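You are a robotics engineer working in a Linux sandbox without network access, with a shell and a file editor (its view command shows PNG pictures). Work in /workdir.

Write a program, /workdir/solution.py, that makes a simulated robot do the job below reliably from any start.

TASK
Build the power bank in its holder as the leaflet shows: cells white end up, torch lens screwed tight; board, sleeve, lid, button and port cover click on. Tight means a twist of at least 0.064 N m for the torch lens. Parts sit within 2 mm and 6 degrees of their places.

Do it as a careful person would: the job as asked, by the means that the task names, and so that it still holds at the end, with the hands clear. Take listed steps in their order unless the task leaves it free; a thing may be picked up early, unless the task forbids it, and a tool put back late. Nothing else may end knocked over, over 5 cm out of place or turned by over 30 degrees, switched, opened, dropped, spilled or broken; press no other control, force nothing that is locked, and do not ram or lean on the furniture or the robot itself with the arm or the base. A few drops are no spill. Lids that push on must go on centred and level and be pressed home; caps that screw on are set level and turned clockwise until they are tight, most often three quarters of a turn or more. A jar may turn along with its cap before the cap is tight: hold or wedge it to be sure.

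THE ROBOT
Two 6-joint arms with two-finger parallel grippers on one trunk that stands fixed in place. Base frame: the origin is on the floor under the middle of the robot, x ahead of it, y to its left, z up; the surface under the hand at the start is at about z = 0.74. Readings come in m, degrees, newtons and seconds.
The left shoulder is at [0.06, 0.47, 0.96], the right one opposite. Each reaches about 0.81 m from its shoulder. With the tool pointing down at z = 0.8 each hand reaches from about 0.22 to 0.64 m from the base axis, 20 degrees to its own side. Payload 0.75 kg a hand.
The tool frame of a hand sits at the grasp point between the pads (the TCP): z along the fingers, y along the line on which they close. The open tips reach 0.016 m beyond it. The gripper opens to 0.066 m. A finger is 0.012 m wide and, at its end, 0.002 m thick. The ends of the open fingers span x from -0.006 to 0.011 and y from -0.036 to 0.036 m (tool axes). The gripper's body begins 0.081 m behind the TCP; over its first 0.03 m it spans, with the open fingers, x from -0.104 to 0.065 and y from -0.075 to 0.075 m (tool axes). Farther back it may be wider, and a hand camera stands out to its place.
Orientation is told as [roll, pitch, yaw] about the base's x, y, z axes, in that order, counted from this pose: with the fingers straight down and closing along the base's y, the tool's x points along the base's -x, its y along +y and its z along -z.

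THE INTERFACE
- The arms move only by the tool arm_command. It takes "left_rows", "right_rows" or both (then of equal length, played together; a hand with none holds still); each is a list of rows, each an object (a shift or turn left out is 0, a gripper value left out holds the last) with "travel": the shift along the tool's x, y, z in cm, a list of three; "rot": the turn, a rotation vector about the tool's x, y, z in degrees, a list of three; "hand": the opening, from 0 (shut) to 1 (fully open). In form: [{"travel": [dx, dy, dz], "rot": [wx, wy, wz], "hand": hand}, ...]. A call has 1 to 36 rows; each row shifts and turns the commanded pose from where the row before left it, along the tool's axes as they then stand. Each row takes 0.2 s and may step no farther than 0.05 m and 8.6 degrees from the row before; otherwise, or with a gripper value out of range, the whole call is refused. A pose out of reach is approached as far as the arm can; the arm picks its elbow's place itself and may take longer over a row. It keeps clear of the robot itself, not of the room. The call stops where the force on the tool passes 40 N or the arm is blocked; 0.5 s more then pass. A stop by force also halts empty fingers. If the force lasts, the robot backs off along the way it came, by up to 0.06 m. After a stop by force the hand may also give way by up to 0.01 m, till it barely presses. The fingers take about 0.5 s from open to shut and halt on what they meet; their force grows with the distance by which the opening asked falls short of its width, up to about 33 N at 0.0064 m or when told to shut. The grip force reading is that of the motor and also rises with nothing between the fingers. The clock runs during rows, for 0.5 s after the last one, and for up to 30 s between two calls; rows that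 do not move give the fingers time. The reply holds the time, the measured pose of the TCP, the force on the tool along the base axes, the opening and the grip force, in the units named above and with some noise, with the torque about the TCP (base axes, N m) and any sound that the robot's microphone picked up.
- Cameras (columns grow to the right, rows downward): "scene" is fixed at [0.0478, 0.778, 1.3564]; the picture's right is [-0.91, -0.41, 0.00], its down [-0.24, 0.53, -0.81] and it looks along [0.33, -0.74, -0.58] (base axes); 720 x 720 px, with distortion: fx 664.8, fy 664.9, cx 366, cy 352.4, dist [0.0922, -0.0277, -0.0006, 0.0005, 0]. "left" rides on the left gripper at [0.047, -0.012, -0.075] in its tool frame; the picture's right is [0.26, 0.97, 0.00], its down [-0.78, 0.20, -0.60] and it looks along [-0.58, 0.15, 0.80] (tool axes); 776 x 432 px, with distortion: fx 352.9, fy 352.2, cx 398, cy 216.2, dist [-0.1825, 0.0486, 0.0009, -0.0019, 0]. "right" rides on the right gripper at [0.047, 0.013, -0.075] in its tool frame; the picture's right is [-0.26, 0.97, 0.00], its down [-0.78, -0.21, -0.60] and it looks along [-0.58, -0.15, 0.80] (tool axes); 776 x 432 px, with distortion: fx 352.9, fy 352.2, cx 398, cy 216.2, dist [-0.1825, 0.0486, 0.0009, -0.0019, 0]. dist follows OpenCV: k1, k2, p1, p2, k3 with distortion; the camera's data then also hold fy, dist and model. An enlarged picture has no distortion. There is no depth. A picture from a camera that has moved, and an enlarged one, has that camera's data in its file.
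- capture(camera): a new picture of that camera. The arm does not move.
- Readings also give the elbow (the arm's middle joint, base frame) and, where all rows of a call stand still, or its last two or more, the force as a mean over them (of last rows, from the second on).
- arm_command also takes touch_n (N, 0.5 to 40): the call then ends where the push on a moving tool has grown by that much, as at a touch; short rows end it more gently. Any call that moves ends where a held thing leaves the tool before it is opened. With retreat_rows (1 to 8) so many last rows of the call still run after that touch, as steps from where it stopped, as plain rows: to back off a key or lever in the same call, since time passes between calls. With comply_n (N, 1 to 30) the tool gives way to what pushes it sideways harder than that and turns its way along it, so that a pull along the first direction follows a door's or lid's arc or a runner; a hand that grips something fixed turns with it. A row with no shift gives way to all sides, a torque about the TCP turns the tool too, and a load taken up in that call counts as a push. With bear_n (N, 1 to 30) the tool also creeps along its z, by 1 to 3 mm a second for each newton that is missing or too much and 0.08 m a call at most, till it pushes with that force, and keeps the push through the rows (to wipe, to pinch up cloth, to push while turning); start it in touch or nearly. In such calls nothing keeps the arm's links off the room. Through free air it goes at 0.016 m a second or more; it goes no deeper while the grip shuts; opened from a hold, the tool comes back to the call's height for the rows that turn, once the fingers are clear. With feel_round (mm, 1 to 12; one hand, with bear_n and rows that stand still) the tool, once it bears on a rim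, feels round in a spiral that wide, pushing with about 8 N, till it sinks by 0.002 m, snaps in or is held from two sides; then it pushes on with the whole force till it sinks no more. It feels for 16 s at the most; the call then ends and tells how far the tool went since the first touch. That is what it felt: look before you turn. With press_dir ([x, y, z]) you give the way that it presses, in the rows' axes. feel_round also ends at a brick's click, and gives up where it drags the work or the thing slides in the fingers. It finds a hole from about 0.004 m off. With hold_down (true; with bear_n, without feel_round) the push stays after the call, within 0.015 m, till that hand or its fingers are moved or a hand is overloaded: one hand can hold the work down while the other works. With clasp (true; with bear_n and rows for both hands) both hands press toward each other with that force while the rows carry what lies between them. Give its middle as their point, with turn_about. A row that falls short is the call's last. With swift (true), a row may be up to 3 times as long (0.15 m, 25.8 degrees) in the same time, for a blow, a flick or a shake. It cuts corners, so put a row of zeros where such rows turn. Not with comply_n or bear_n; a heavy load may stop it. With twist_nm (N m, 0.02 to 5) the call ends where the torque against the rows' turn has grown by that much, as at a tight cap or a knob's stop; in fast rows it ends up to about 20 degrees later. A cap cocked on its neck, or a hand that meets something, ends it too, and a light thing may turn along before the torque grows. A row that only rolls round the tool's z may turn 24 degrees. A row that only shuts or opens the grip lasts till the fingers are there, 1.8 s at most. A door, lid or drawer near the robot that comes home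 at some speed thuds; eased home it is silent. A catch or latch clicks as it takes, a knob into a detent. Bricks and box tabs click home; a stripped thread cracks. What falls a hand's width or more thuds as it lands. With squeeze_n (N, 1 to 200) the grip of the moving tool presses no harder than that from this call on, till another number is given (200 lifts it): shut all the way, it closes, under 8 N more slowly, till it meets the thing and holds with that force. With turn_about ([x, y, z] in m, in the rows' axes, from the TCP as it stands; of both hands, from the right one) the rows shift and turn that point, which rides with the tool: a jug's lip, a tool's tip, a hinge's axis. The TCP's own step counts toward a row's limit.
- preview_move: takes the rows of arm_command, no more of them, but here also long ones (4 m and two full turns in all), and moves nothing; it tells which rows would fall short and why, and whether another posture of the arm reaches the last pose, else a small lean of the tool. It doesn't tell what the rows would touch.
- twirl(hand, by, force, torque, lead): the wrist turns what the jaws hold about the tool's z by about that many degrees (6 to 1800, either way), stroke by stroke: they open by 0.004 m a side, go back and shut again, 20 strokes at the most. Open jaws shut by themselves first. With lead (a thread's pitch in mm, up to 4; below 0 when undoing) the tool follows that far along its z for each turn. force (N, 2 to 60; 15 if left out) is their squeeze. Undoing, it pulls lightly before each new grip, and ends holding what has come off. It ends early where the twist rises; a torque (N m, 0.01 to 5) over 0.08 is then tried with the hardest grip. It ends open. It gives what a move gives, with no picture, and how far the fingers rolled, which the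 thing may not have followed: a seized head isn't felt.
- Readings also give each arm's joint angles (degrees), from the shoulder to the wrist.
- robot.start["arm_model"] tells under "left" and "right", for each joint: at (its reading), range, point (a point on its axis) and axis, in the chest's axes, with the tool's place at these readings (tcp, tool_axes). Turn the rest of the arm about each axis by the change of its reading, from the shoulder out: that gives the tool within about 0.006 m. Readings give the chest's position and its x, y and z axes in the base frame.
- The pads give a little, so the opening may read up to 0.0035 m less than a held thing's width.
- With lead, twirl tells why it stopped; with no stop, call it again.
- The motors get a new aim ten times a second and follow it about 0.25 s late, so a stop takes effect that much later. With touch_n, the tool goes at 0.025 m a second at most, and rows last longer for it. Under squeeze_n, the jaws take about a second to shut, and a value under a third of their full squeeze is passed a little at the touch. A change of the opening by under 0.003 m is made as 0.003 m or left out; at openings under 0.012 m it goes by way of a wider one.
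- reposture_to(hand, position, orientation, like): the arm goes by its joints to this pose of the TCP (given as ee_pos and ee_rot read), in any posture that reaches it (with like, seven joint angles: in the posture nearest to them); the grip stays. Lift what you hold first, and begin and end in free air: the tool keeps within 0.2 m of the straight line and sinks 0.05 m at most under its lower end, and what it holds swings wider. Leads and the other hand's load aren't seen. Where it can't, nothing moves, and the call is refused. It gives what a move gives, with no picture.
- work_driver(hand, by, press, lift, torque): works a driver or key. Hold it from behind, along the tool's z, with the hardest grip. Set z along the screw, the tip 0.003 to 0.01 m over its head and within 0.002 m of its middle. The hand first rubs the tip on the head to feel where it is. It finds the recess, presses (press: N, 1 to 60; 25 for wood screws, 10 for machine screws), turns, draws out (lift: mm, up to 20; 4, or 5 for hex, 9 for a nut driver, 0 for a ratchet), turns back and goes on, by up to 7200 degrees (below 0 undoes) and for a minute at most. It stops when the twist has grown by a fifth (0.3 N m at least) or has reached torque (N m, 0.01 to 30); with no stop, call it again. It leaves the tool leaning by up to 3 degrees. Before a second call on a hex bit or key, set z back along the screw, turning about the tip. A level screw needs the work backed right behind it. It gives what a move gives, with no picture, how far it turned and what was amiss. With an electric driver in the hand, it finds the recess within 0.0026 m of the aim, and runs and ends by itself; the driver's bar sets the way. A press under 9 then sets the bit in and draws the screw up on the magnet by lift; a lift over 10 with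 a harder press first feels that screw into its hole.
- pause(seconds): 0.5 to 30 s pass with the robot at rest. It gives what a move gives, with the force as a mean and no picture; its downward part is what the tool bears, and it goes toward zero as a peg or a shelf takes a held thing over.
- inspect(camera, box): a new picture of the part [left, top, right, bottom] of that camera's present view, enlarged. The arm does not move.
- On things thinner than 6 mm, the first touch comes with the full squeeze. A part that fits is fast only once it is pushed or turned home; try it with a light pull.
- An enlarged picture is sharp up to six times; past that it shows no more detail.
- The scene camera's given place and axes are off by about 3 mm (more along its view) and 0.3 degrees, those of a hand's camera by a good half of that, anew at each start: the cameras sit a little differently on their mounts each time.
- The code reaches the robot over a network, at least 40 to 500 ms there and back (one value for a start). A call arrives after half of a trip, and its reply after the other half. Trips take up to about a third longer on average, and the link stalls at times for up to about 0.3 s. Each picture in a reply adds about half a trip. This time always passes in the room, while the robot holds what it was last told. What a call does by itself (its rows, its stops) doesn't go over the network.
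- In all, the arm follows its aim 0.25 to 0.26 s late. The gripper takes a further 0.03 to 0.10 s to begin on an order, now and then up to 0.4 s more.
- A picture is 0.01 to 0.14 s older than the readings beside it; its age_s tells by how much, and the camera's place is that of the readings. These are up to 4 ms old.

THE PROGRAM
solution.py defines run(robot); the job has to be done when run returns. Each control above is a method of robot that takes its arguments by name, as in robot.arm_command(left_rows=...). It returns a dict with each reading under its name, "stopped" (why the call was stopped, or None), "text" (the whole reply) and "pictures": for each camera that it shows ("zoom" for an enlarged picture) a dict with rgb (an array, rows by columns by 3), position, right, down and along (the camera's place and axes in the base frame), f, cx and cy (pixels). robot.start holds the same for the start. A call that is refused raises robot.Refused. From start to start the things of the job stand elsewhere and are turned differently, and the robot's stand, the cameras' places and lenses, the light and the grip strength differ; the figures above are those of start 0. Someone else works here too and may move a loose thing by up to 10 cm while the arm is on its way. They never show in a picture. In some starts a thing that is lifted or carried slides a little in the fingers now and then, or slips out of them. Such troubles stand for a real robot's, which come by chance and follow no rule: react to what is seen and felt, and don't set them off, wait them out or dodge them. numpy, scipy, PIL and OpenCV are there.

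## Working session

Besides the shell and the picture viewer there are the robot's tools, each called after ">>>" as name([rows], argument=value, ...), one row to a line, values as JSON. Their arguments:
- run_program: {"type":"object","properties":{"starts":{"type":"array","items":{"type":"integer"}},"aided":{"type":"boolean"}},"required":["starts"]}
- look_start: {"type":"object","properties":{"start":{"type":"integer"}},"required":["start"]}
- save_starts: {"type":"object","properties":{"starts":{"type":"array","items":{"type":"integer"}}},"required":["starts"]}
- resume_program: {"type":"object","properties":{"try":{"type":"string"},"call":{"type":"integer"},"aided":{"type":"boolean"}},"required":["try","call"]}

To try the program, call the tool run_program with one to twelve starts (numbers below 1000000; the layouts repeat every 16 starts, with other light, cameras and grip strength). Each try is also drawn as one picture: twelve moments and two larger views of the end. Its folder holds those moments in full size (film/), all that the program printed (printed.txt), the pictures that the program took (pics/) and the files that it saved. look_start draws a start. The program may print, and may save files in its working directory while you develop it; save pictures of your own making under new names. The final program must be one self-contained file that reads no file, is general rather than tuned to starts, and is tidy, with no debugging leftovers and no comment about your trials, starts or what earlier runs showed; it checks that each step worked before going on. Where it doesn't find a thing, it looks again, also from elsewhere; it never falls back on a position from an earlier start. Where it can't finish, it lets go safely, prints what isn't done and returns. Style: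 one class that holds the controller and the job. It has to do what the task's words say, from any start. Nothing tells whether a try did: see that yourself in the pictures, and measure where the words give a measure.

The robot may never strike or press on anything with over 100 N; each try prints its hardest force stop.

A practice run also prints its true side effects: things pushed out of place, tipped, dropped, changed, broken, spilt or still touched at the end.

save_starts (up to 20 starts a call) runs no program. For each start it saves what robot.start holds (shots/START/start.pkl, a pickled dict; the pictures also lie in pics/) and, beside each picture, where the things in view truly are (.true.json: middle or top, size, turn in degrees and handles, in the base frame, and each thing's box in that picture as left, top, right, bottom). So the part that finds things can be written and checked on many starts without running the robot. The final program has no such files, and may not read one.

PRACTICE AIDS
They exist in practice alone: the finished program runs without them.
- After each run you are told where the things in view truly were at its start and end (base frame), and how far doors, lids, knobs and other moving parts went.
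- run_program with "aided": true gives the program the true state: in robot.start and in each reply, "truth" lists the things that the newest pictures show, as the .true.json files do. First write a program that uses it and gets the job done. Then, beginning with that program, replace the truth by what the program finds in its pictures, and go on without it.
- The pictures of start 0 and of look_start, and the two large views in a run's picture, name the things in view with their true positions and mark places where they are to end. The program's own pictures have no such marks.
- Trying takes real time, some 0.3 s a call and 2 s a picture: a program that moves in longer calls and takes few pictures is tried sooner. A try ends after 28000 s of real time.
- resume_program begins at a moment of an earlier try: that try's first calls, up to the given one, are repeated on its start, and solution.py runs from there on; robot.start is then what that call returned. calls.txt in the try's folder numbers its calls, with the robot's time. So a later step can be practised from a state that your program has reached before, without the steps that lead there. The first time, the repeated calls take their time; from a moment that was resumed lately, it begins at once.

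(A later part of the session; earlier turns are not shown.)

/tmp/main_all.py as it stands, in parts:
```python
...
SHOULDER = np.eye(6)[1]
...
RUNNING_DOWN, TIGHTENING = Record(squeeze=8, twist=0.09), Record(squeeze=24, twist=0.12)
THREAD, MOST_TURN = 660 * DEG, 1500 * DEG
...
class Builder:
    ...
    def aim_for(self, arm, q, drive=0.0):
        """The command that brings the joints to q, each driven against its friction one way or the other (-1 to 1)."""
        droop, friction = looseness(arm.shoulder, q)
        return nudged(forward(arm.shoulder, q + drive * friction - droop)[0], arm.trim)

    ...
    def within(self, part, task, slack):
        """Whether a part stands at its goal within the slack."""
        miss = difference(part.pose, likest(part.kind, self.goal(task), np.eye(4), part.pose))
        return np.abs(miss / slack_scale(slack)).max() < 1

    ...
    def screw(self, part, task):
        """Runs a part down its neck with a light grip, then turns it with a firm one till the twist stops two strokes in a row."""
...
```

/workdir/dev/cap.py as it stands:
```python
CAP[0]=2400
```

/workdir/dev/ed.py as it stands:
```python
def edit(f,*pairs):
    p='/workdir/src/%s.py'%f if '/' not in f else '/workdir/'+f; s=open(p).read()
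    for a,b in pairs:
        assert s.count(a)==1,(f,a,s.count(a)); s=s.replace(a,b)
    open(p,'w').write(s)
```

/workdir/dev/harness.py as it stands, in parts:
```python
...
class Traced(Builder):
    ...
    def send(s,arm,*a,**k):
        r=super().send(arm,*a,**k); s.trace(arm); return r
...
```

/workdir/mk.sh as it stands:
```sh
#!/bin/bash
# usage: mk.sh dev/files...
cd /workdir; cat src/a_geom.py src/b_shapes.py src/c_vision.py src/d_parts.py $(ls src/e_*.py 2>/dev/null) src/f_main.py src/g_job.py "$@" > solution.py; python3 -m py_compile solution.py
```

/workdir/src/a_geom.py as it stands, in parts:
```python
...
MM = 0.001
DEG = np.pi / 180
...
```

```bash
cd /workdir; python3 - <<'E'
import sys; sys.path.insert(0,'/workdir/dev'); from ed import edit
edit('d_parts',
('def recipe(slack, rim=None, seat=None, leave=0.0, force=0, spot=None, cants=(0,), over=None, jostle=0.25):',
 'def recipe(slack, rim=None, seat=None, leave=0.0, force=0, spot=None, cants=(0,), over=None, captive=None, jostle=0.25):'),
('''    over holds a part that it has to pass first, with the height of that, and jostle is how far a touch moves what is built.
''','''    over holds a part that it has to pass first, with the height of that, captive is the slack within which it can't be
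    lifted off again by itself, and jostle is how far a touch moves what is built.
'''),
('cants=cants, cant=0.0, jostle=jostle, tips=False)','cants=cants, cant=0.0, captive=captive, jostle=jostle, tips=False)'),
('over=("shallow", 65.5), jostle=1),','over=("shallow", 65.5), captive=(8, 62.5, 10, 10), jostle=1),'),
('"lens": recipe((0.6, 1, 1, 10), seat=(6.8, 3.8)),','"lens": recipe((0.6, 1, 1, 10), seat=(6.8, 3.8), captive=(4.5, 7, 8, 180)),'),
)
edit('f_main',
('''# How far a part may be off its place (mm level, mm up, degrees of tilt and of turn) to be home, on its seat, or near.
HOME, CELL_HOME, ON_SEAT, NEAR = (3, 2.6, 2.6, 3), (5, 6, 6, 180), (3, 7, 8, 7), (14, 14, 20, 20)
ON_NECK, SCREWED_DOWN = (4.5, 7, 8, 180), (4.5, 1.8, 8, 180)
''','''# How far a part may be seen off its place (mm level, mm up, degrees of tilt and of turn) to be home, on its seat, or near.
HOME, CELL_HOME, SCREWED_DOWN = (3, 2.6, 2.6, 3), (5, 6, 6, 180), (4.5, 1.8, 8, 180)
ON_SEAT, NEAR = (3, 7, 8, 7), (14, 14, 20, 20)
'''),
('''        self.send(arm, [self.aim_for(arm, high, -SHOULDER)] * 2
                  + [self.aim_for(arm, low + share * (high - low), SHOULDER) for share in (1, 0.5, 0, 0)])
''','''        if self.send(arm, [self.aim_for(arm, high, -SHOULDER)] * 2
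                     + [self.aim_for(arm, low + share * (high - low), SHOULDER) for share in (1, 0.5, 0, 0)]):
            raise RuntimeError(f"the {arm.name} hand is blocked")
'''))
edit('g_job',
('''        """Whether a part that snaps on stands where it only has to be worked home."""
        return self.threaded(part, task) or (task.force and self.within(part, task, ON_SEAT))

    def threaded(self, part, task):
        """Whether a part stands round the one that it has to pass, which it would drag along if it were pulled off."""
        return task and task.over and self.within(part, task, (8, task.top / MM - 3, 10, 10))
''','''        """Whether a part that snaps or screws on stands where it only has to be worked home."""
        return self.captive(part, task) or (task.force and self.within(part, task, ON_SEAT))

    def captive(self, part, task):
        """Whether a part stands so that it would drag along what is built if it were pulled off."""
        return task and task.captive and self.within(part, task, task.captive)
'''),
('''            if (stops >= 2 and angle < 30 * DEG) or turned > MOST_TURN or not self.within(part, task, ON_NECK):
                break
            if stopped or turned > THREAD:
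                stage = TIGHTENING
        return self.within(part, task, SCREWED_DOWN)
''','''            ended = (stops >= 2 and angle < 30 * DEG) or turned > MOST_TURN
            if ended and (THREAD < turned < MOST_TURN or self.within(part, task, SCREWED_DOWN)):
                return True
            if ended or not self.captive(part, task):
                break
            if stopped or turned > THREAD:
                stage = TIGHTENING
        raise RuntimeError(f"the {part.kind} isn't screwed down")
'''),
('return self.within(part, task, ON_NECK) and self.screw(part, task)','return self.captive(part, task) and self.screw(part, task)'),
('and not self.threaded(part, task):','and not self.captive(part, task):'),
)
E
grep -n "threaded\|ON_NECK" src/*.py dev/harness.py dev/dry.py; ./mk.sh dev/harness.py dev/cap.py; time python3 dev/dry.py 8; tail -12 /tmp/dry/log.txt | cut -c1-160; grep -c . /tmp/dry/log.txt; grep PRINT /tmp/dry/log.txt
```

```text
The power bank is built.
/1.00/0 button:50/1.00/0 
596 784s look l lid:50/1.00/0 button:50/1.00/0 
597 785s steer 1 [-0.0 0.0 -0.0 0.0 0.0 -0.0]
598 786s attach button width 11.6 0.0
600 788s look l lid:50/1.00/0 button:50/1.00/0 hand[0.0 0.0 0.0 0.0 0.0 0.0]
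604 798s look l lid:50/1.00/0 button:50/1.00/0 hand[0.0 0.0 0.0 0.0 0.0 0.0]
606 799s look l lid:50/1.00/0 button:50/1.00/0 hand[0.0 0.0 0.0 0.0 0.0 0.0]
    f 607 [-0.8 -0.7 -2.0 -0.4 0.4 -135.0] F [-0.2 0.3 -1.4]
    f 608 [-0.4 -0.3 -2.0 -0.4 0.4 -135.0] F [-0.2 0.3 -1.4]
   push 9
    p 609 [-3.4 5.0 -17.7] F [-0.2 0.3 -1.4]
    p 610 [-4.4 6.4 -23.6] F [-0.2 0.3 -1.4]
    p 611 [0.4 -0.4 0.0] F [-0.2 0.3 -1.4]
612 806s look l lid:50/1.00/0 button:50/1.00/0 hand[0.0 0.0 0.0 0.0 0.0 0.0]
    f 613 [0.1 0.1 -1.9 -0.4 0.4 -135.0] F [-0.2 0.3 -1.4]
615 808s look l lid:50/1.00/0 button:50/1.00/0 
615 808s REL button [0.0 0.0 0.0 0.0 0.0 0.0] 
621 827s look r lid:50/1.00/0 button:50/1.00/0 
623 830s steer 1 [-0.0 0.0 0.0 0.0 0.0 -0.0]
   push 26
    p 625 [-3.7 -3.7 -13.3] F [-0.6 -0.5 0.0]
    p 626 [-5.1 -5.1 -18.2] F [-0.6 -0.5 0.0]
    p 627 [0.0 0.0 0.1] F [-0.6 -0.5 0.0]
630 837s look r lid:50/1.00/0 button:50/1.00/0 
630 837s SEC button True [0.0 0.0 0.0 0.0 0.0 0.0]
PRINT The power bank is built.
left err [0.0 0.0 0.0 0.0 0.0 0.0] [0.0 0.0 0.0 0.0 0.0 0.0] [0.0 0.0 0.0 0.0 0.0 0.0] [0.0 0.0 0.0 0.0 0.0 0.0]
right err [0.0 0.0 0.0 0.0 0.0 0.0] [0.0 0.0 0.0 0.0 0.0 0.0] [0.0 0.0 0.0 0.0 0.0 0.0] [0.0 0.0 0.0 0.0 0.0 0.0]
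632 845s END cpu 29

623 830s steer 1 [-0.0 0.0 0.0 0.0 0.0 -0.0]
   push 26
    p 625 [-3.7 -3.7 -13.3] F [-0.6 -0.5 0.0]
    p 626 [-5.1 -5.1 -18.2] F [-0.6 -0.5 0.0]
    p 627 [0.0 0.0 0.1] F [-0.6 -0.5 0.0]
630 837s look r lid:50/1.00/0 button:50/1.00/0 
630 837s SEC button True [0.0 0.0 0.0 0.0 0.0 0.0]
PRINT The power bank is built.
left err [0.0 0.0 0.0 0.0 0.0 0.0] [0.0 0.0 0.0 0.0 0.0 0.0] [0.0 0.0 0.0 0.0 0.0 0.0] [0.0 0.0 0.0 0.0 0.0 0.0]
right err [0.0 0.0 0.0 0.0 0.0 0.0] [0.0 0.0 0.0 0.0 0.0 0.0] [0.0 0.0 0.0 0.0 0.0 0.0] [0.0 0.0 0.0 0.0 0.0 0.0]
632 845s END cpu 29

457
PRINT The power bank is built.
PRINT /1.00/0 button:50/1.00/0 
PRINT The power bank is built.
real	0m27.390s
user	0m28.666s
sys	0m0.179s
```

```bash
cd /workdir; cat dev/dry.py | head -150
```

```text
# dry run of solution.py against an ideal robot whose looks always succeed, to catch slips of the pen
import sys,os,pickle,numpy as np
sys.path.insert(0,'/workdir/dev'); import p1
W=p1.world(int(sys.argv[1]) if len(sys.argv)>1 else 0)
os.makedirs('/tmp/dry',exist_ok=True); os.chdir('/tmp/dry')
exec(compile(open('/workdir/solution.py').read(),'/workdir/solution.py','exec'))
from scipy.spatial.transform import Rotation as Ro
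class Dry:
    Refused=ValueError
    def __init__(s):
        s.start=W.robot.start; s.T={h:read_pose(s.start,h) for h in HANDS}; s.M={h:inverse(s.T[h])@camera_pose(s.start['pictures'][h]) for h in HANDS}; s.r={k:v for k,v in s.start.items() if k not in('arm_model','pictures')}; s.r['stopped']=None; s.r['text']=''
    def arm_command(s,**kw):
        if 'twist_nm' in kw and s.c>=4: kw={k:v[:1] if k.endswith('rows') else v for k,v in kw.items()}
        for h in HANDS:
            for row in kw.get(h+'_rows',[]):
                assert np.linalg.norm(row['travel'])<5 and np.linalg.norm(row['rot'])<8.6
                s.T[h]=s.T[h]@pose(rotation(np.array(row['rot'])*DEG),np.array(row['travel'])/100); s.r['t']+=0.2
                if 'hand' in row: s.r[h+'_width']=max(row['hand']*0.066,G[0]-0.0012)
            s.r[h+'_ee_pos']=s.T[h][:3,3].copy(); s.r[h+'_ee_rot']=Ro.from_matrix(s.T[h][:3,:3]@DOWN).as_euler('xyz',degrees=True)
        s.r['t']+=0.5; s.r['text']=''; s.r['stopped']='twist' if 'twist_nm' in kw and s.count()>4 else None; return dict(s.r)
    c=0
    def count(s): s.c+=1; return s.c
    def twirl(s,**kw): return dict(s.r)
    reposture_to=twirl
    def capture(s,camera):
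        C=s.T[camera]@s.M[camera]; p=dict(s.start['pictures'][camera]); p.update(position=C[:3,3],right=C[:3,0],down=C[:3,1],along=C[:3,2])
        return dict(pictures={camera:p})
G=[0]
looseness=lambda s,q:(np.zeros(6),np.full(6,1e-6))
_grasp=Builder.grasp
def grasp(s,arm,part,grip,*a,**k): G[0]=grip.width; _grasp(s,arm,part,grip,*a,**k)
Builder.grasp=grasp
def survey(s,*a):
    if not s.things:
        s.view_from(s.arms[0],s.vantage(s.arms[0],(0.3,0.3,1.09),(0.4,0.3,0.74)))
        for t in W.things: t.kind=='tray' or s.add_thing(t.kind,t.pose,np.eye(6)*1e-6)
        while s.missing('cell'): s.add_thing('cell',flat_pose(0.3,0.3+0.03*s.missing('cell'),TABLE),np.eye(6)*1e-6)
        s.fixtures=W.fixtures; s.bare=W.bare
Builder.survey=survey
Builder.match=lambda s,v,t,w=0: Record(good=True,count=50,whole=50,share=1,surprise=0,spread=np.eye(6)*1e-8)
Builder.search=lambda s,k,g=(): s.add_thing(k,g[0],np.eye(6)*1e-6)
Builder.examine=lambda *a: Record(share=1); Builder.vote=lambda *a: 1
def push(s,arm,task,f,p,*a,_p=Builder.push):
    T=s.tool(arm); r=_p(s,arm,task,f,p,*a); s.slide(arm,T); s.snapped|=f>20 and not (arm.held and arm.held.kind in('lid','cover')); return r
Builder.push=push
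run(Dry()); print(open('log.txt').read()[-1500:])
```

```bash
cd /workdir; ./mk.sh; sed -n 24,209p src/a_geom.py; cat src/b_shapes.py
```

```text
def rotation(vector):
    return cv2.Rodrigues(np.asarray(vector, float))[0]


def rotation_vector(R):
    half = 0.5 * np.array([R[2, 1] - R[1, 2], R[0, 2] - R[2, 0], R[1, 0] - R[0, 1]])
    sine, cosine = np.linalg.norm(half), (np.trace(R) - 1) / 2
    if sine < 1e-6:
        return half if cosine > 0 else cv2.Rodrigues(np.ascontiguousarray(R))[0].ravel()
    return half * np.arctan2(sine, cosine) / sine


def rot_x(a):
    c, s = np.cos(a), np.sin(a)
    return np.array([[1, 0, 0], [0, c, -s], [0, s, c]])


def rot_y(a):
    c, s = np.cos(a), np.sin(a)
    return np.array([[c, 0, s], [0, 1, 0], [-s, 0, c]])


def rot_z(a):
    c, s = np.cos(a), np.sin(a)
    return np.array([[c, -s, 0], [s, c, 0], [0, 0, 1]])


def pose(R=None, p=(0, 0, 0)):
    T = np.eye(4)
    if R is not None:
        T[:3, :3] = R
    T[:3, 3] = p
    return T


def flat_pose(x, y, z, yaw=0.0):
    return pose(rot_z(yaw), (x, y, z))


def inverse(T):
    return pose(T[:3, :3].T, -T[:3, :3].T @ T[:3, 3])


def apply(T, points):
    return np.asarray(points) @ T[:3, :3].T + T[:3, 3]


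def shifted(T, by):
    return pose(T[:3, :3], T[:3, 3] + by)


def nudged(T, twist):
    """T shifted by twist[:3] and turned about its own origin by twist[3:], both in the outer axes."""
    return pose(rotation(twist[3:]) @ T[:3, :3], T[:3, 3] + twist[:3])


def difference(A, B):
    """The twist that nudges B to A."""
    return np.r_[A[:3, 3] - B[:3, 3], rotation_vector(A[:3, :3] @ B[:3, :3].T)]


def lever(origin, point):
    """Turns a twist about one point into the same motion told about another."""
    L = np.eye(6)
    L[:3, 3:] = -skew(point - origin)
    return L


def turned_axes(T):
    """Turns a twist in T's axes into one in the outer axes."""
    return np.kron(np.eye(2), T[:3, :3])


def spread_of(shift, turn):
    """The covariance of a twist from its standard deviations in mm and degrees."""
    return np.diag(np.r_[np.broadcast_to(shift, 3) * MM, np.broadcast_to(turn, 3) * DEG] ** 2)


def yaw_of(T):
    return np.arctan2(T[1, 0], T[0, 0])


def tilt_of(T):
    return np.arccos(np.clip(T[2, 2], -1, 1))


def wrap(angle, period=2 * np.pi):
    return (angle + period / 2) % period - period / 2


def unit(v):
    v = np.asarray(v, float)
    return v / np.maximum(np.linalg.norm(v, axis=-1, keepdims=True), 1e-12)


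def skew(v):
    return np.array([[0, -v[2], v[1]], [v[2], 0, -v[0]], [-v[1], v[0], 0]])


def orthonormal(R):
    u, _, vt = np.linalg.svd(R)
    return u @ vt


def between(A, B, step, turn):
    """Poses on the straight way from A to B, A left out."""
    d = difference(B, A)
    n = int(max(1, np.ceil(np.linalg.norm(d[:3]) / step), np.ceil(np.linalg.norm(d[3:]) / turn)))
    return [nudged(A, d * k / n) for k in range(1, n + 1)]


# ---------------------------------------------------------------- kinematics

UPPER_ARM = np.array([0.05955, 0.0, 0.30])
FOREARM = 0.30
WRIST = 0.19974
LONGEST = 0.603
JOINT_LOW = np.array([-175, -104, 2, -175, -105, -175]) * DEG
JOINT_HIGH = np.array([175, 70, 178, 175, 126, 175]) * DEG


def forward(shoulder, q):
    """The tool's pose, and the axis of each joint with a point on it."""
    R1 = rot_z(q[0])
    R2 = R1 @ rot_y(q[1])
    R3 = R2 @ rot_y(q[2])
    R4 = R3 @ rot_z(q[3])
    R5 = R4 @ rot_y(q[4])
    elbow = shoulder + R2 @ UPPER_ARM
    wrist = elbow + FOREARM * R3[:, 2]
    axes = np.array([UP, R1[:, 1], R1[:, 1], R3[:, 2], R4[:, 1], R5[:, 2]])
    points = np.array([shoulder, shoulder, elbow, wrist, wrist, wrist])
    return pose(R5 @ rot_z(q[5]), wrist + WRIST * R5[:, 2]), axes, points


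def jacobian(shoulder, q, at=None):
    """How a point that rides with the tool (the TCP if none is given) shifts and turns with each joint."""
    T, axes, points = forward(shoulder, q)
    return np.vstack([np.cross(axes, (T[:3, 3] if at is None else at) - points).T, axes.T])


def spare_reach(shoulder, wrist):
    """How much farther out the wrist could go at its height before the elbow is straight or the shoulder at its stop."""
    w = wrist - shoulder
    out, _, up = rot_y(JOINT_HIGH[1] - 0.7 * DEG) @ UPPER_ARM
    straight = np.sqrt(np.maximum(LONGEST ** 2 - w[..., 2] ** 2, 0.01))
    stopped = out + np.sqrt(np.maximum(FOREARM ** 2 - np.minimum(w[..., 2] - up, 0) ** 2, 0))
    return np.minimum(straight, stopped) - np.hypot(w[..., 0], w[..., 1])


def wrist_of(T):
    return T[..., :3, 3] - WRIST * T[..., :3, 2]


def drawn_in(shoulder, T, spare=0.0):
    """T shifted level toward the shoulder till so much reach is to spare."""
    return shifted(T, unit((wrist_of(T) - shoulder) * (1, 1, 0)) * min(spare_reach(shoulder, wrist_of(T)) - spare, 0))


def joints_for(shoulder, T):
    """The elbow-up joint angles for a tool pose; for one out of reach, those of the stretched arm."""
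    w = wrist_of(T) - shoulder
    upper, offset = np.linalg.norm(UPPER_ARM), np.arctan2(UPPER_ARM[0], UPPER_ARM[2])
    bend = np.arccos(np.clip((w @ w - upper ** 2 - FOREARM ** 2) / (2 * upper * FOREARM), -1, 1))
    lean = np.arctan2(np.hypot(w[0], w[1]), w[2]) - np.arctan2(FOREARM * np.sin(bend), upper + FOREARM * np.cos(bend))
    waist = np.arctan2(w[1], w[0])
    R = (rot_z(waist) @ rot_y(lean + bend)).T @ T[:3, :3]
    return np.array([waist, lean - offset, bend + offset, np.arctan2(R[1, 2], R[0, 2]),
                     np.arccos(np.clip(R[2, 2], -1, 1)), np.arctan2(R[2, 1], -R[2, 0])])


def read_pose(reply, hand):
    roll, pitch, yaw = np.array(reply[hand + "_ee_rot"]) * DEG
    return pose(rot_z(yaw) @ rot_y(pitch) @ rot_x(roll) @ DOWN, reply[hand + "_ee_pos"])


def read_angles(T):
    """A tool's orientation as the robot tells it."""
    R = T[:3, :3] @ DOWN
    return (np.array([np.arctan2(R[2, 1], R[2, 2]), -np.arcsin(R[2, 0]), yaw_of(R)]) / DEG).tolist()


def camera_pose(picture):
    return pose(orthonormal(np.array([picture["right"], picture["down"], picture["along"]], float).T), picture["position"])


# ---------------------------------------------------------------- shapes
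# A shape is a list of pieces, in mm, with its origin under its middle and x along its length.
# An edge carries a tint: weights of log R, G, B that give more on its inner side than on its outer,
# or just something else if the tint is EITHER.

BRIGHT, DARK = (0.33, 0.34, 0.33), (-0.33, -0.34, -0.33)
RED, UNRED = (1, -1, 0), (-1, 1, 0)
PALE, UNPALE = (0, 0, 1), (0, 0, -1)
METAL, BLACK = (1, 0, 0), (-1, 0, 0)
BLUE, GREEN, YELLOW, NAVY = (-1, 0, 1), (-1, 1, 0), (0.5, 0.5, -1), (-0.8, -0.3, 0.4)
EITHER = (0.25, 0.5, 0.25)


def oblong(length, width, corner=0.0, at=(0, 0), step=2.0):
    """Points and outward normals along the straight sides of a rectangle."""
    points, normals = [], []
    for normal, offset, span in (((1, 0), length, width), ((-1, 0), length, width),
                                 ((0, 1), width, length), ((0, -1), width, length)):
        half = span / 2 - corner - 0.8
        along = np.linspace(-half, half, max(2, int(round(span / step - 0.1))))
        points.append(np.array(normal) * offset / 2 + np.outer(along, normal[::-1]) + at)
        normals.append(np.tile(normal, (len(along), 1)))
    return np.vstack(points), np.vstack(normals).astype(float)


def circles(diameter, places=((0, 0),), count=20, gap=0.0):
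    """Points and outward normals round circles, leaving out what lies within gap of their x axis."""
    angle = (np.arange(count) + 0.5) * 2 * np.pi / count
    normals = np.c_[np.cos(angle), np.sin(angle)]
    normals = normals[np.abs(normals[:, 1]) >= gap]
    return np.vstack([normals * diameter / 2 + p for p in places]), np.tile(normals, (len(places), 1))


def raised(xy, z):
    return np.c_[xy, np.full(len(xy), float(z))]


def top_edge(loop, z, outline, crease=None):
    """The edge of a top face: outline where the side face is hidden, crease where it shows."""
    side = raised(loop[1], 0)
    return Record(kind="edge", point=raised(loop[0], z) * MM, out=side, face=np.tile(UP, (len(side), 1)),
                  other=side, tints=(outline, crease))


def hole_edge(loop, z, near, far):
    """The edge of an opening in a top face: near where its wall is hidden, far where the wall shows."""
    edge = top_edge(loop, z, near, far)
    edge.other = -edge.out
    return edge


def marking(loop, z, tint):
    return top_edge(loop, z, tint, tint)


def foot_edge(loop, z, tint):
    side = raised(loop[1], 0)
    down = np.tile(-UP, (len(side), 1))
    return Record(kind="edge", point=raised(loop[0], z) * MM, out=down, face=side, other=down, tints=(tint, None))


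def turned_in(loop):
    return loop[0], -loop[1]


def flanks(diameter, low, high, tint, places=((0, 0),), step=2.0):
    """The outline of upright cylinders, which depends on the view."""
    heights = np.linspace(low, high, max(2, int(round((high - low) / step - 0.1))))
    return Record(kind="flank", axis=np.array([(x, y, z) for x, y in places for z in heights]) * MM,
                  radius=diameter / 2 * MM, tints=(tint, None))


def corners(length, width, corner=0.0):
    return [(sx * (length / 2 - corner), sy * (width / 2 - corner)) for sx, sy in ((1, 1), (-1, 1), (-1, -1), (1, -1))]


def prism(normals, offsets, low, high, at):
    normals = np.vstack([raised(normals, 0), UP, -UP])
    return Record(kind="solid", normals=normals, offsets=(np.r_[offsets, high, -low] + normals[:, :2] @ at) * MM)


def block(length, width, low, high, corner=0.0, at=(0, 0)):
    angle = np.arange(8) * np.pi / 4
    normals = np.c_[np.cos(angle), np.sin(angle)]
    return prism(normals, np.abs(normals) @ (length / 2 - corner, width / 2 - corner) + corner, low, high, at)


def walls(length, width, low, high, thick, corner=0.0):
    return ([block(length - corner, thick, low, high, at=(0, side * (width - thick) / 2)) for side in (1, -1)]
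            + [block(thick, width - corner, low, high, at=(side * (length - thick) / 2, 0)) for side in (1, -1)])


def drum(diameter, low, high, at=(0, 0)):
    angle = np.arange(16) * np.pi / 8
    return prism(np.c_[np.cos(angle), np.sin(angle)], np.full(16, 0.49 * diameter), low, high, at)


def flanged_rim(rim, high, flange, low, tint):
    """The outline of a rim on a slightly wider flange: whichever of the two sticks out."""
    upper, lower = top_edge(rim, high, tint), top_edge(flange, low, tint)
    slope = np.arctan2(flange[0][0, 0] - rim[0][0, 0], high - low)
    upper.other, lower.face = (edge.out * np.cos(slope) + UP * np.sin(slope) for edge in (upper, lower))
    return [upper, lower]


def underside(edge):
    """An edge that is told as if it were on top, mirrored downward."""
    return changed(edge, **{name: getattr(edge, name) * (1, 1, -1) for name in ("point", "out", "face", "other")})


def ribs(length, width, heights, thick):
    """Dark level stripes on both long sides."""
    x, side, z, way = np.reshape(np.meshgrid(np.linspace(-length / 2, length / 2, 12), (1, -1), heights, (1, -1)), (4, -1))
    out = np.outer(way, UP)
    return Record(kind="edge", point=np.c_[x, side * width / 2, z + way * thick / 2] * MM, out=out, face=np.outer(side, (0, 1, 0)),
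                  other=out, tints=(DARK, DARK))


HOLES = [(21.0 * i, 21.0 * j) for j in (0.5, -0.5) for i in range(-2, 3)]
SCREWS = corners(144, 74)
POSTS = [(34, 0), (-34, 0)]
BOSS = [(-38, 0)]
PORTS = [(28, 0), (42, 0)]
BARE_HOLDER = [top_edge(circles(5.7, SCREWS, 12), 6.85, BLUE), foot_edge(circles(5.7, SCREWS, 12), 6.2, BLUE),
               block(91, 68, 0, 8), block(132, 40, 0, 8)]
TRAY = [*flanged_rim(oblong(110.9, 47.8, 2), 17.45, oblong(114.4, 51.4, 3), 12, DARK),
        hole_edge(oblong(108, 45, 1), 17.45, None, DARK), *walls(110.9, 47.8, 5, 17.45, 1.5)]
FITTED_LID = [top_edge(oblong(114.3, 51.4, 3), 16, DARK, BRIGHT), top_edge(circles(18, BOSS, 24), 22, BRIGHT),
              marking(circles(5.9, BOSS, 16), 22.1, YELLOW), top_edge(circles(13.6, [(-12, 0)]), 16, DARK),
              top_edge(oblong(24.7, 16.7, at=(35, 0)), 16, DARK), block(114.3, 51.4, 3.1, 16, 3), drum(18, 0, 22, BOSS[0])]
SHAPES = {
    "holder": BARE_HOLDER + TRAY,
    "tray": TRAY,
    "rack": [
        top_edge(oblong(184.4, 76.2, step=4), 17, BLUE, BRIGHT), foot_edge(oblong(184.4, 76.2, step=4), 0, BLUE),
        marking(circles(19, [(36 * i, 19 * j) for i in range(-2, 3) for j in (1, -1)], 10), 17, DARK), block(184.4, 76.2, 0, 17)],
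    "blue": [
        top_edge(oblong(106.1, 43.1), 1.3, BLUE), foot_edge(oblong(106.1, 43.1), 0, BLUE),
        marking(circles(11.9, HOLES, gap=0.55), 1.85, METAL), block(106.1, 43.1, 0, 1.3)],
    "deep": [
        top_edge(oblong(107, 44), 24, RED, BRIGHT), foot_edge(oblong(107, 44), 0, RED), marking(circles(18.9, HOLES), 24, DARK),
        flanks(0.1, 2, 22, RED, corners(107, 44)), block(107, 44, 0, 24)],
    "cell": [
        flanks(17.8, 3, 62, GREEN), foot_edge(circles(17.8), 0.5, GREEN), marking(circles(14.5), 64.6, METAL),
        top_edge(circles(17.7), 64.3, GREEN), drum(17.8, 0, 64.6)],
    "shallow": [
        marking(circles(12.8, HOLES), 9.3, DARK), foot_edge(oblong(106.8, 43.9), 0, BLUE), top_edge(oblong(105.8, 43.4, 2), 11.3, BLUE),
        block(106.8, 43.9, 0, 9.3), *walls(105.8, 43.4, 0, 11.3, 2.2)],
    "red": [
        top_edge(oblong(99.9, 37.9), 1.6, RED), foot_edge(oblong(99.9, 37.9), 0, RED), marking(circles(5, HOLES, 10), 1.75, UNRED),
        top_edge(oblong(23.3, 11.4), 9.8, BLACK), foot_edge(oblong(23.3, 11.4), 1.6, BLACK), top_edge(circles(5.7, POSTS, 12), 9.8, UNRED),
        block(99.9, 37.9, 0, 1.6), block(23.3, 11.4, 0, 9.8), *[drum(5.7, 0, 9.8, at) for at in POSTS]],
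    "board": [
        top_edge(oblong(96, 38, 2), 5.7, GREEN), foot_edge(oblong(96, 38, 2), 4.1, GREEN),
        top_edge(circles(13.8, BOSS), 10, RED), marking(circles(5.1, BOSS, 14), 10.9, YELLOW),
        top_edge(oblong(17.3, 11.6, at=(7, 0)), 11.3, RED), foot_edge(oblong(17.3, 11.6, at=(7, 0)), 5.7, RED),
        *[top_edge(oblong(5.6, 13, at=at), 14, RED) for at in PORTS], *[block(5.6, 13, 5, 14, at=at) for at in PORTS],
        block(96, 38, 4.1, 5.7, 2), block(17.3, 11.6, 5, 11.3, at=(7, 0)), drum(13.8, 5, 10, BOSS[0]), block(6, 6, 5, 10, at=(-12, 0))],
    "sleeve": [
        top_edge(oblong(114.4, 51.4, 3), 81.8, BLUE, PALE), marking(oblong(111, 48, 2), 81.8, UNPALE),
        foot_edge(oblong(114.4, 51.4, 3), 0, BLUE), foot_edge(turned_in(oblong(111, 48, 2)), 0, NAVY),
        flanks(6, 3, 79, BLUE, corners(114.4, 51.4, 3)), *walls(114.4, 51.4, 0, 81.8, 1.6, 3)],
    "lid": FITTED_LID + [foot_edge(oblong(114.3, 51.4, 3), 3.1, DARK)],
    "lens": [marking(circles(20.3, count=32), 12, EITHER), top_edge(circles(27.1, count=40), 12, PALE, PALE), drum(27.1, 0, 12)],
    "cover": [
        top_edge(oblong(28.05, 20.2, 1, step=1), 8.3, PALE), foot_edge(oblong(28.05, 20.2, 1, step=1), 5.2, PALE),
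        block(28.05, 20.2, 5.2, 8.3, 1)],
    "button": [
        top_edge(circles(12.8, count=32), 8.5, RED), foot_edge(circles(12.8, count=32), 0, RED), flanks(12.8, 1, 8, RED, step=1),
        drum(12.8, 0, 9)],
}
OVERTURNED = {
    "sleeve": [
        top_edge(oblong(114.4, 51.4, 3), 81.8, BLUE, DARK), underside(top_edge(oblong(114.4, 51.4, 3), 0, BLUE, DARK)),
        flanks(6, 3, 79, BLUE, corners(114.4, 51.4, 3)), ribs(80, 51.4, (12, 16, 20), 1.4), block(114.4, 51.4, 0, 81.8, 3)],
    "lens": SHAPES["lens"] + [underside(top_edge(circles(27.1, count=40), 0, PALE, PALE)), underside(marking(circles(19.5, count=32), 0, DARK))],
    "cover": [
        top_edge(oblong(28.05, 20.2, 1, step=1), 8.3, BLUE), foot_edge(oblong(28.05, 20.2, 1, step=1), 5.2, BLUE),
        underside(top_edge(oblong(23.9, 15.9, step=1), 0, PALE, BRIGHT)), block(28.05, 20.2, 5.2, 8.3, 1), block(23.9, 15.9, 0, 5.2)],
}
```

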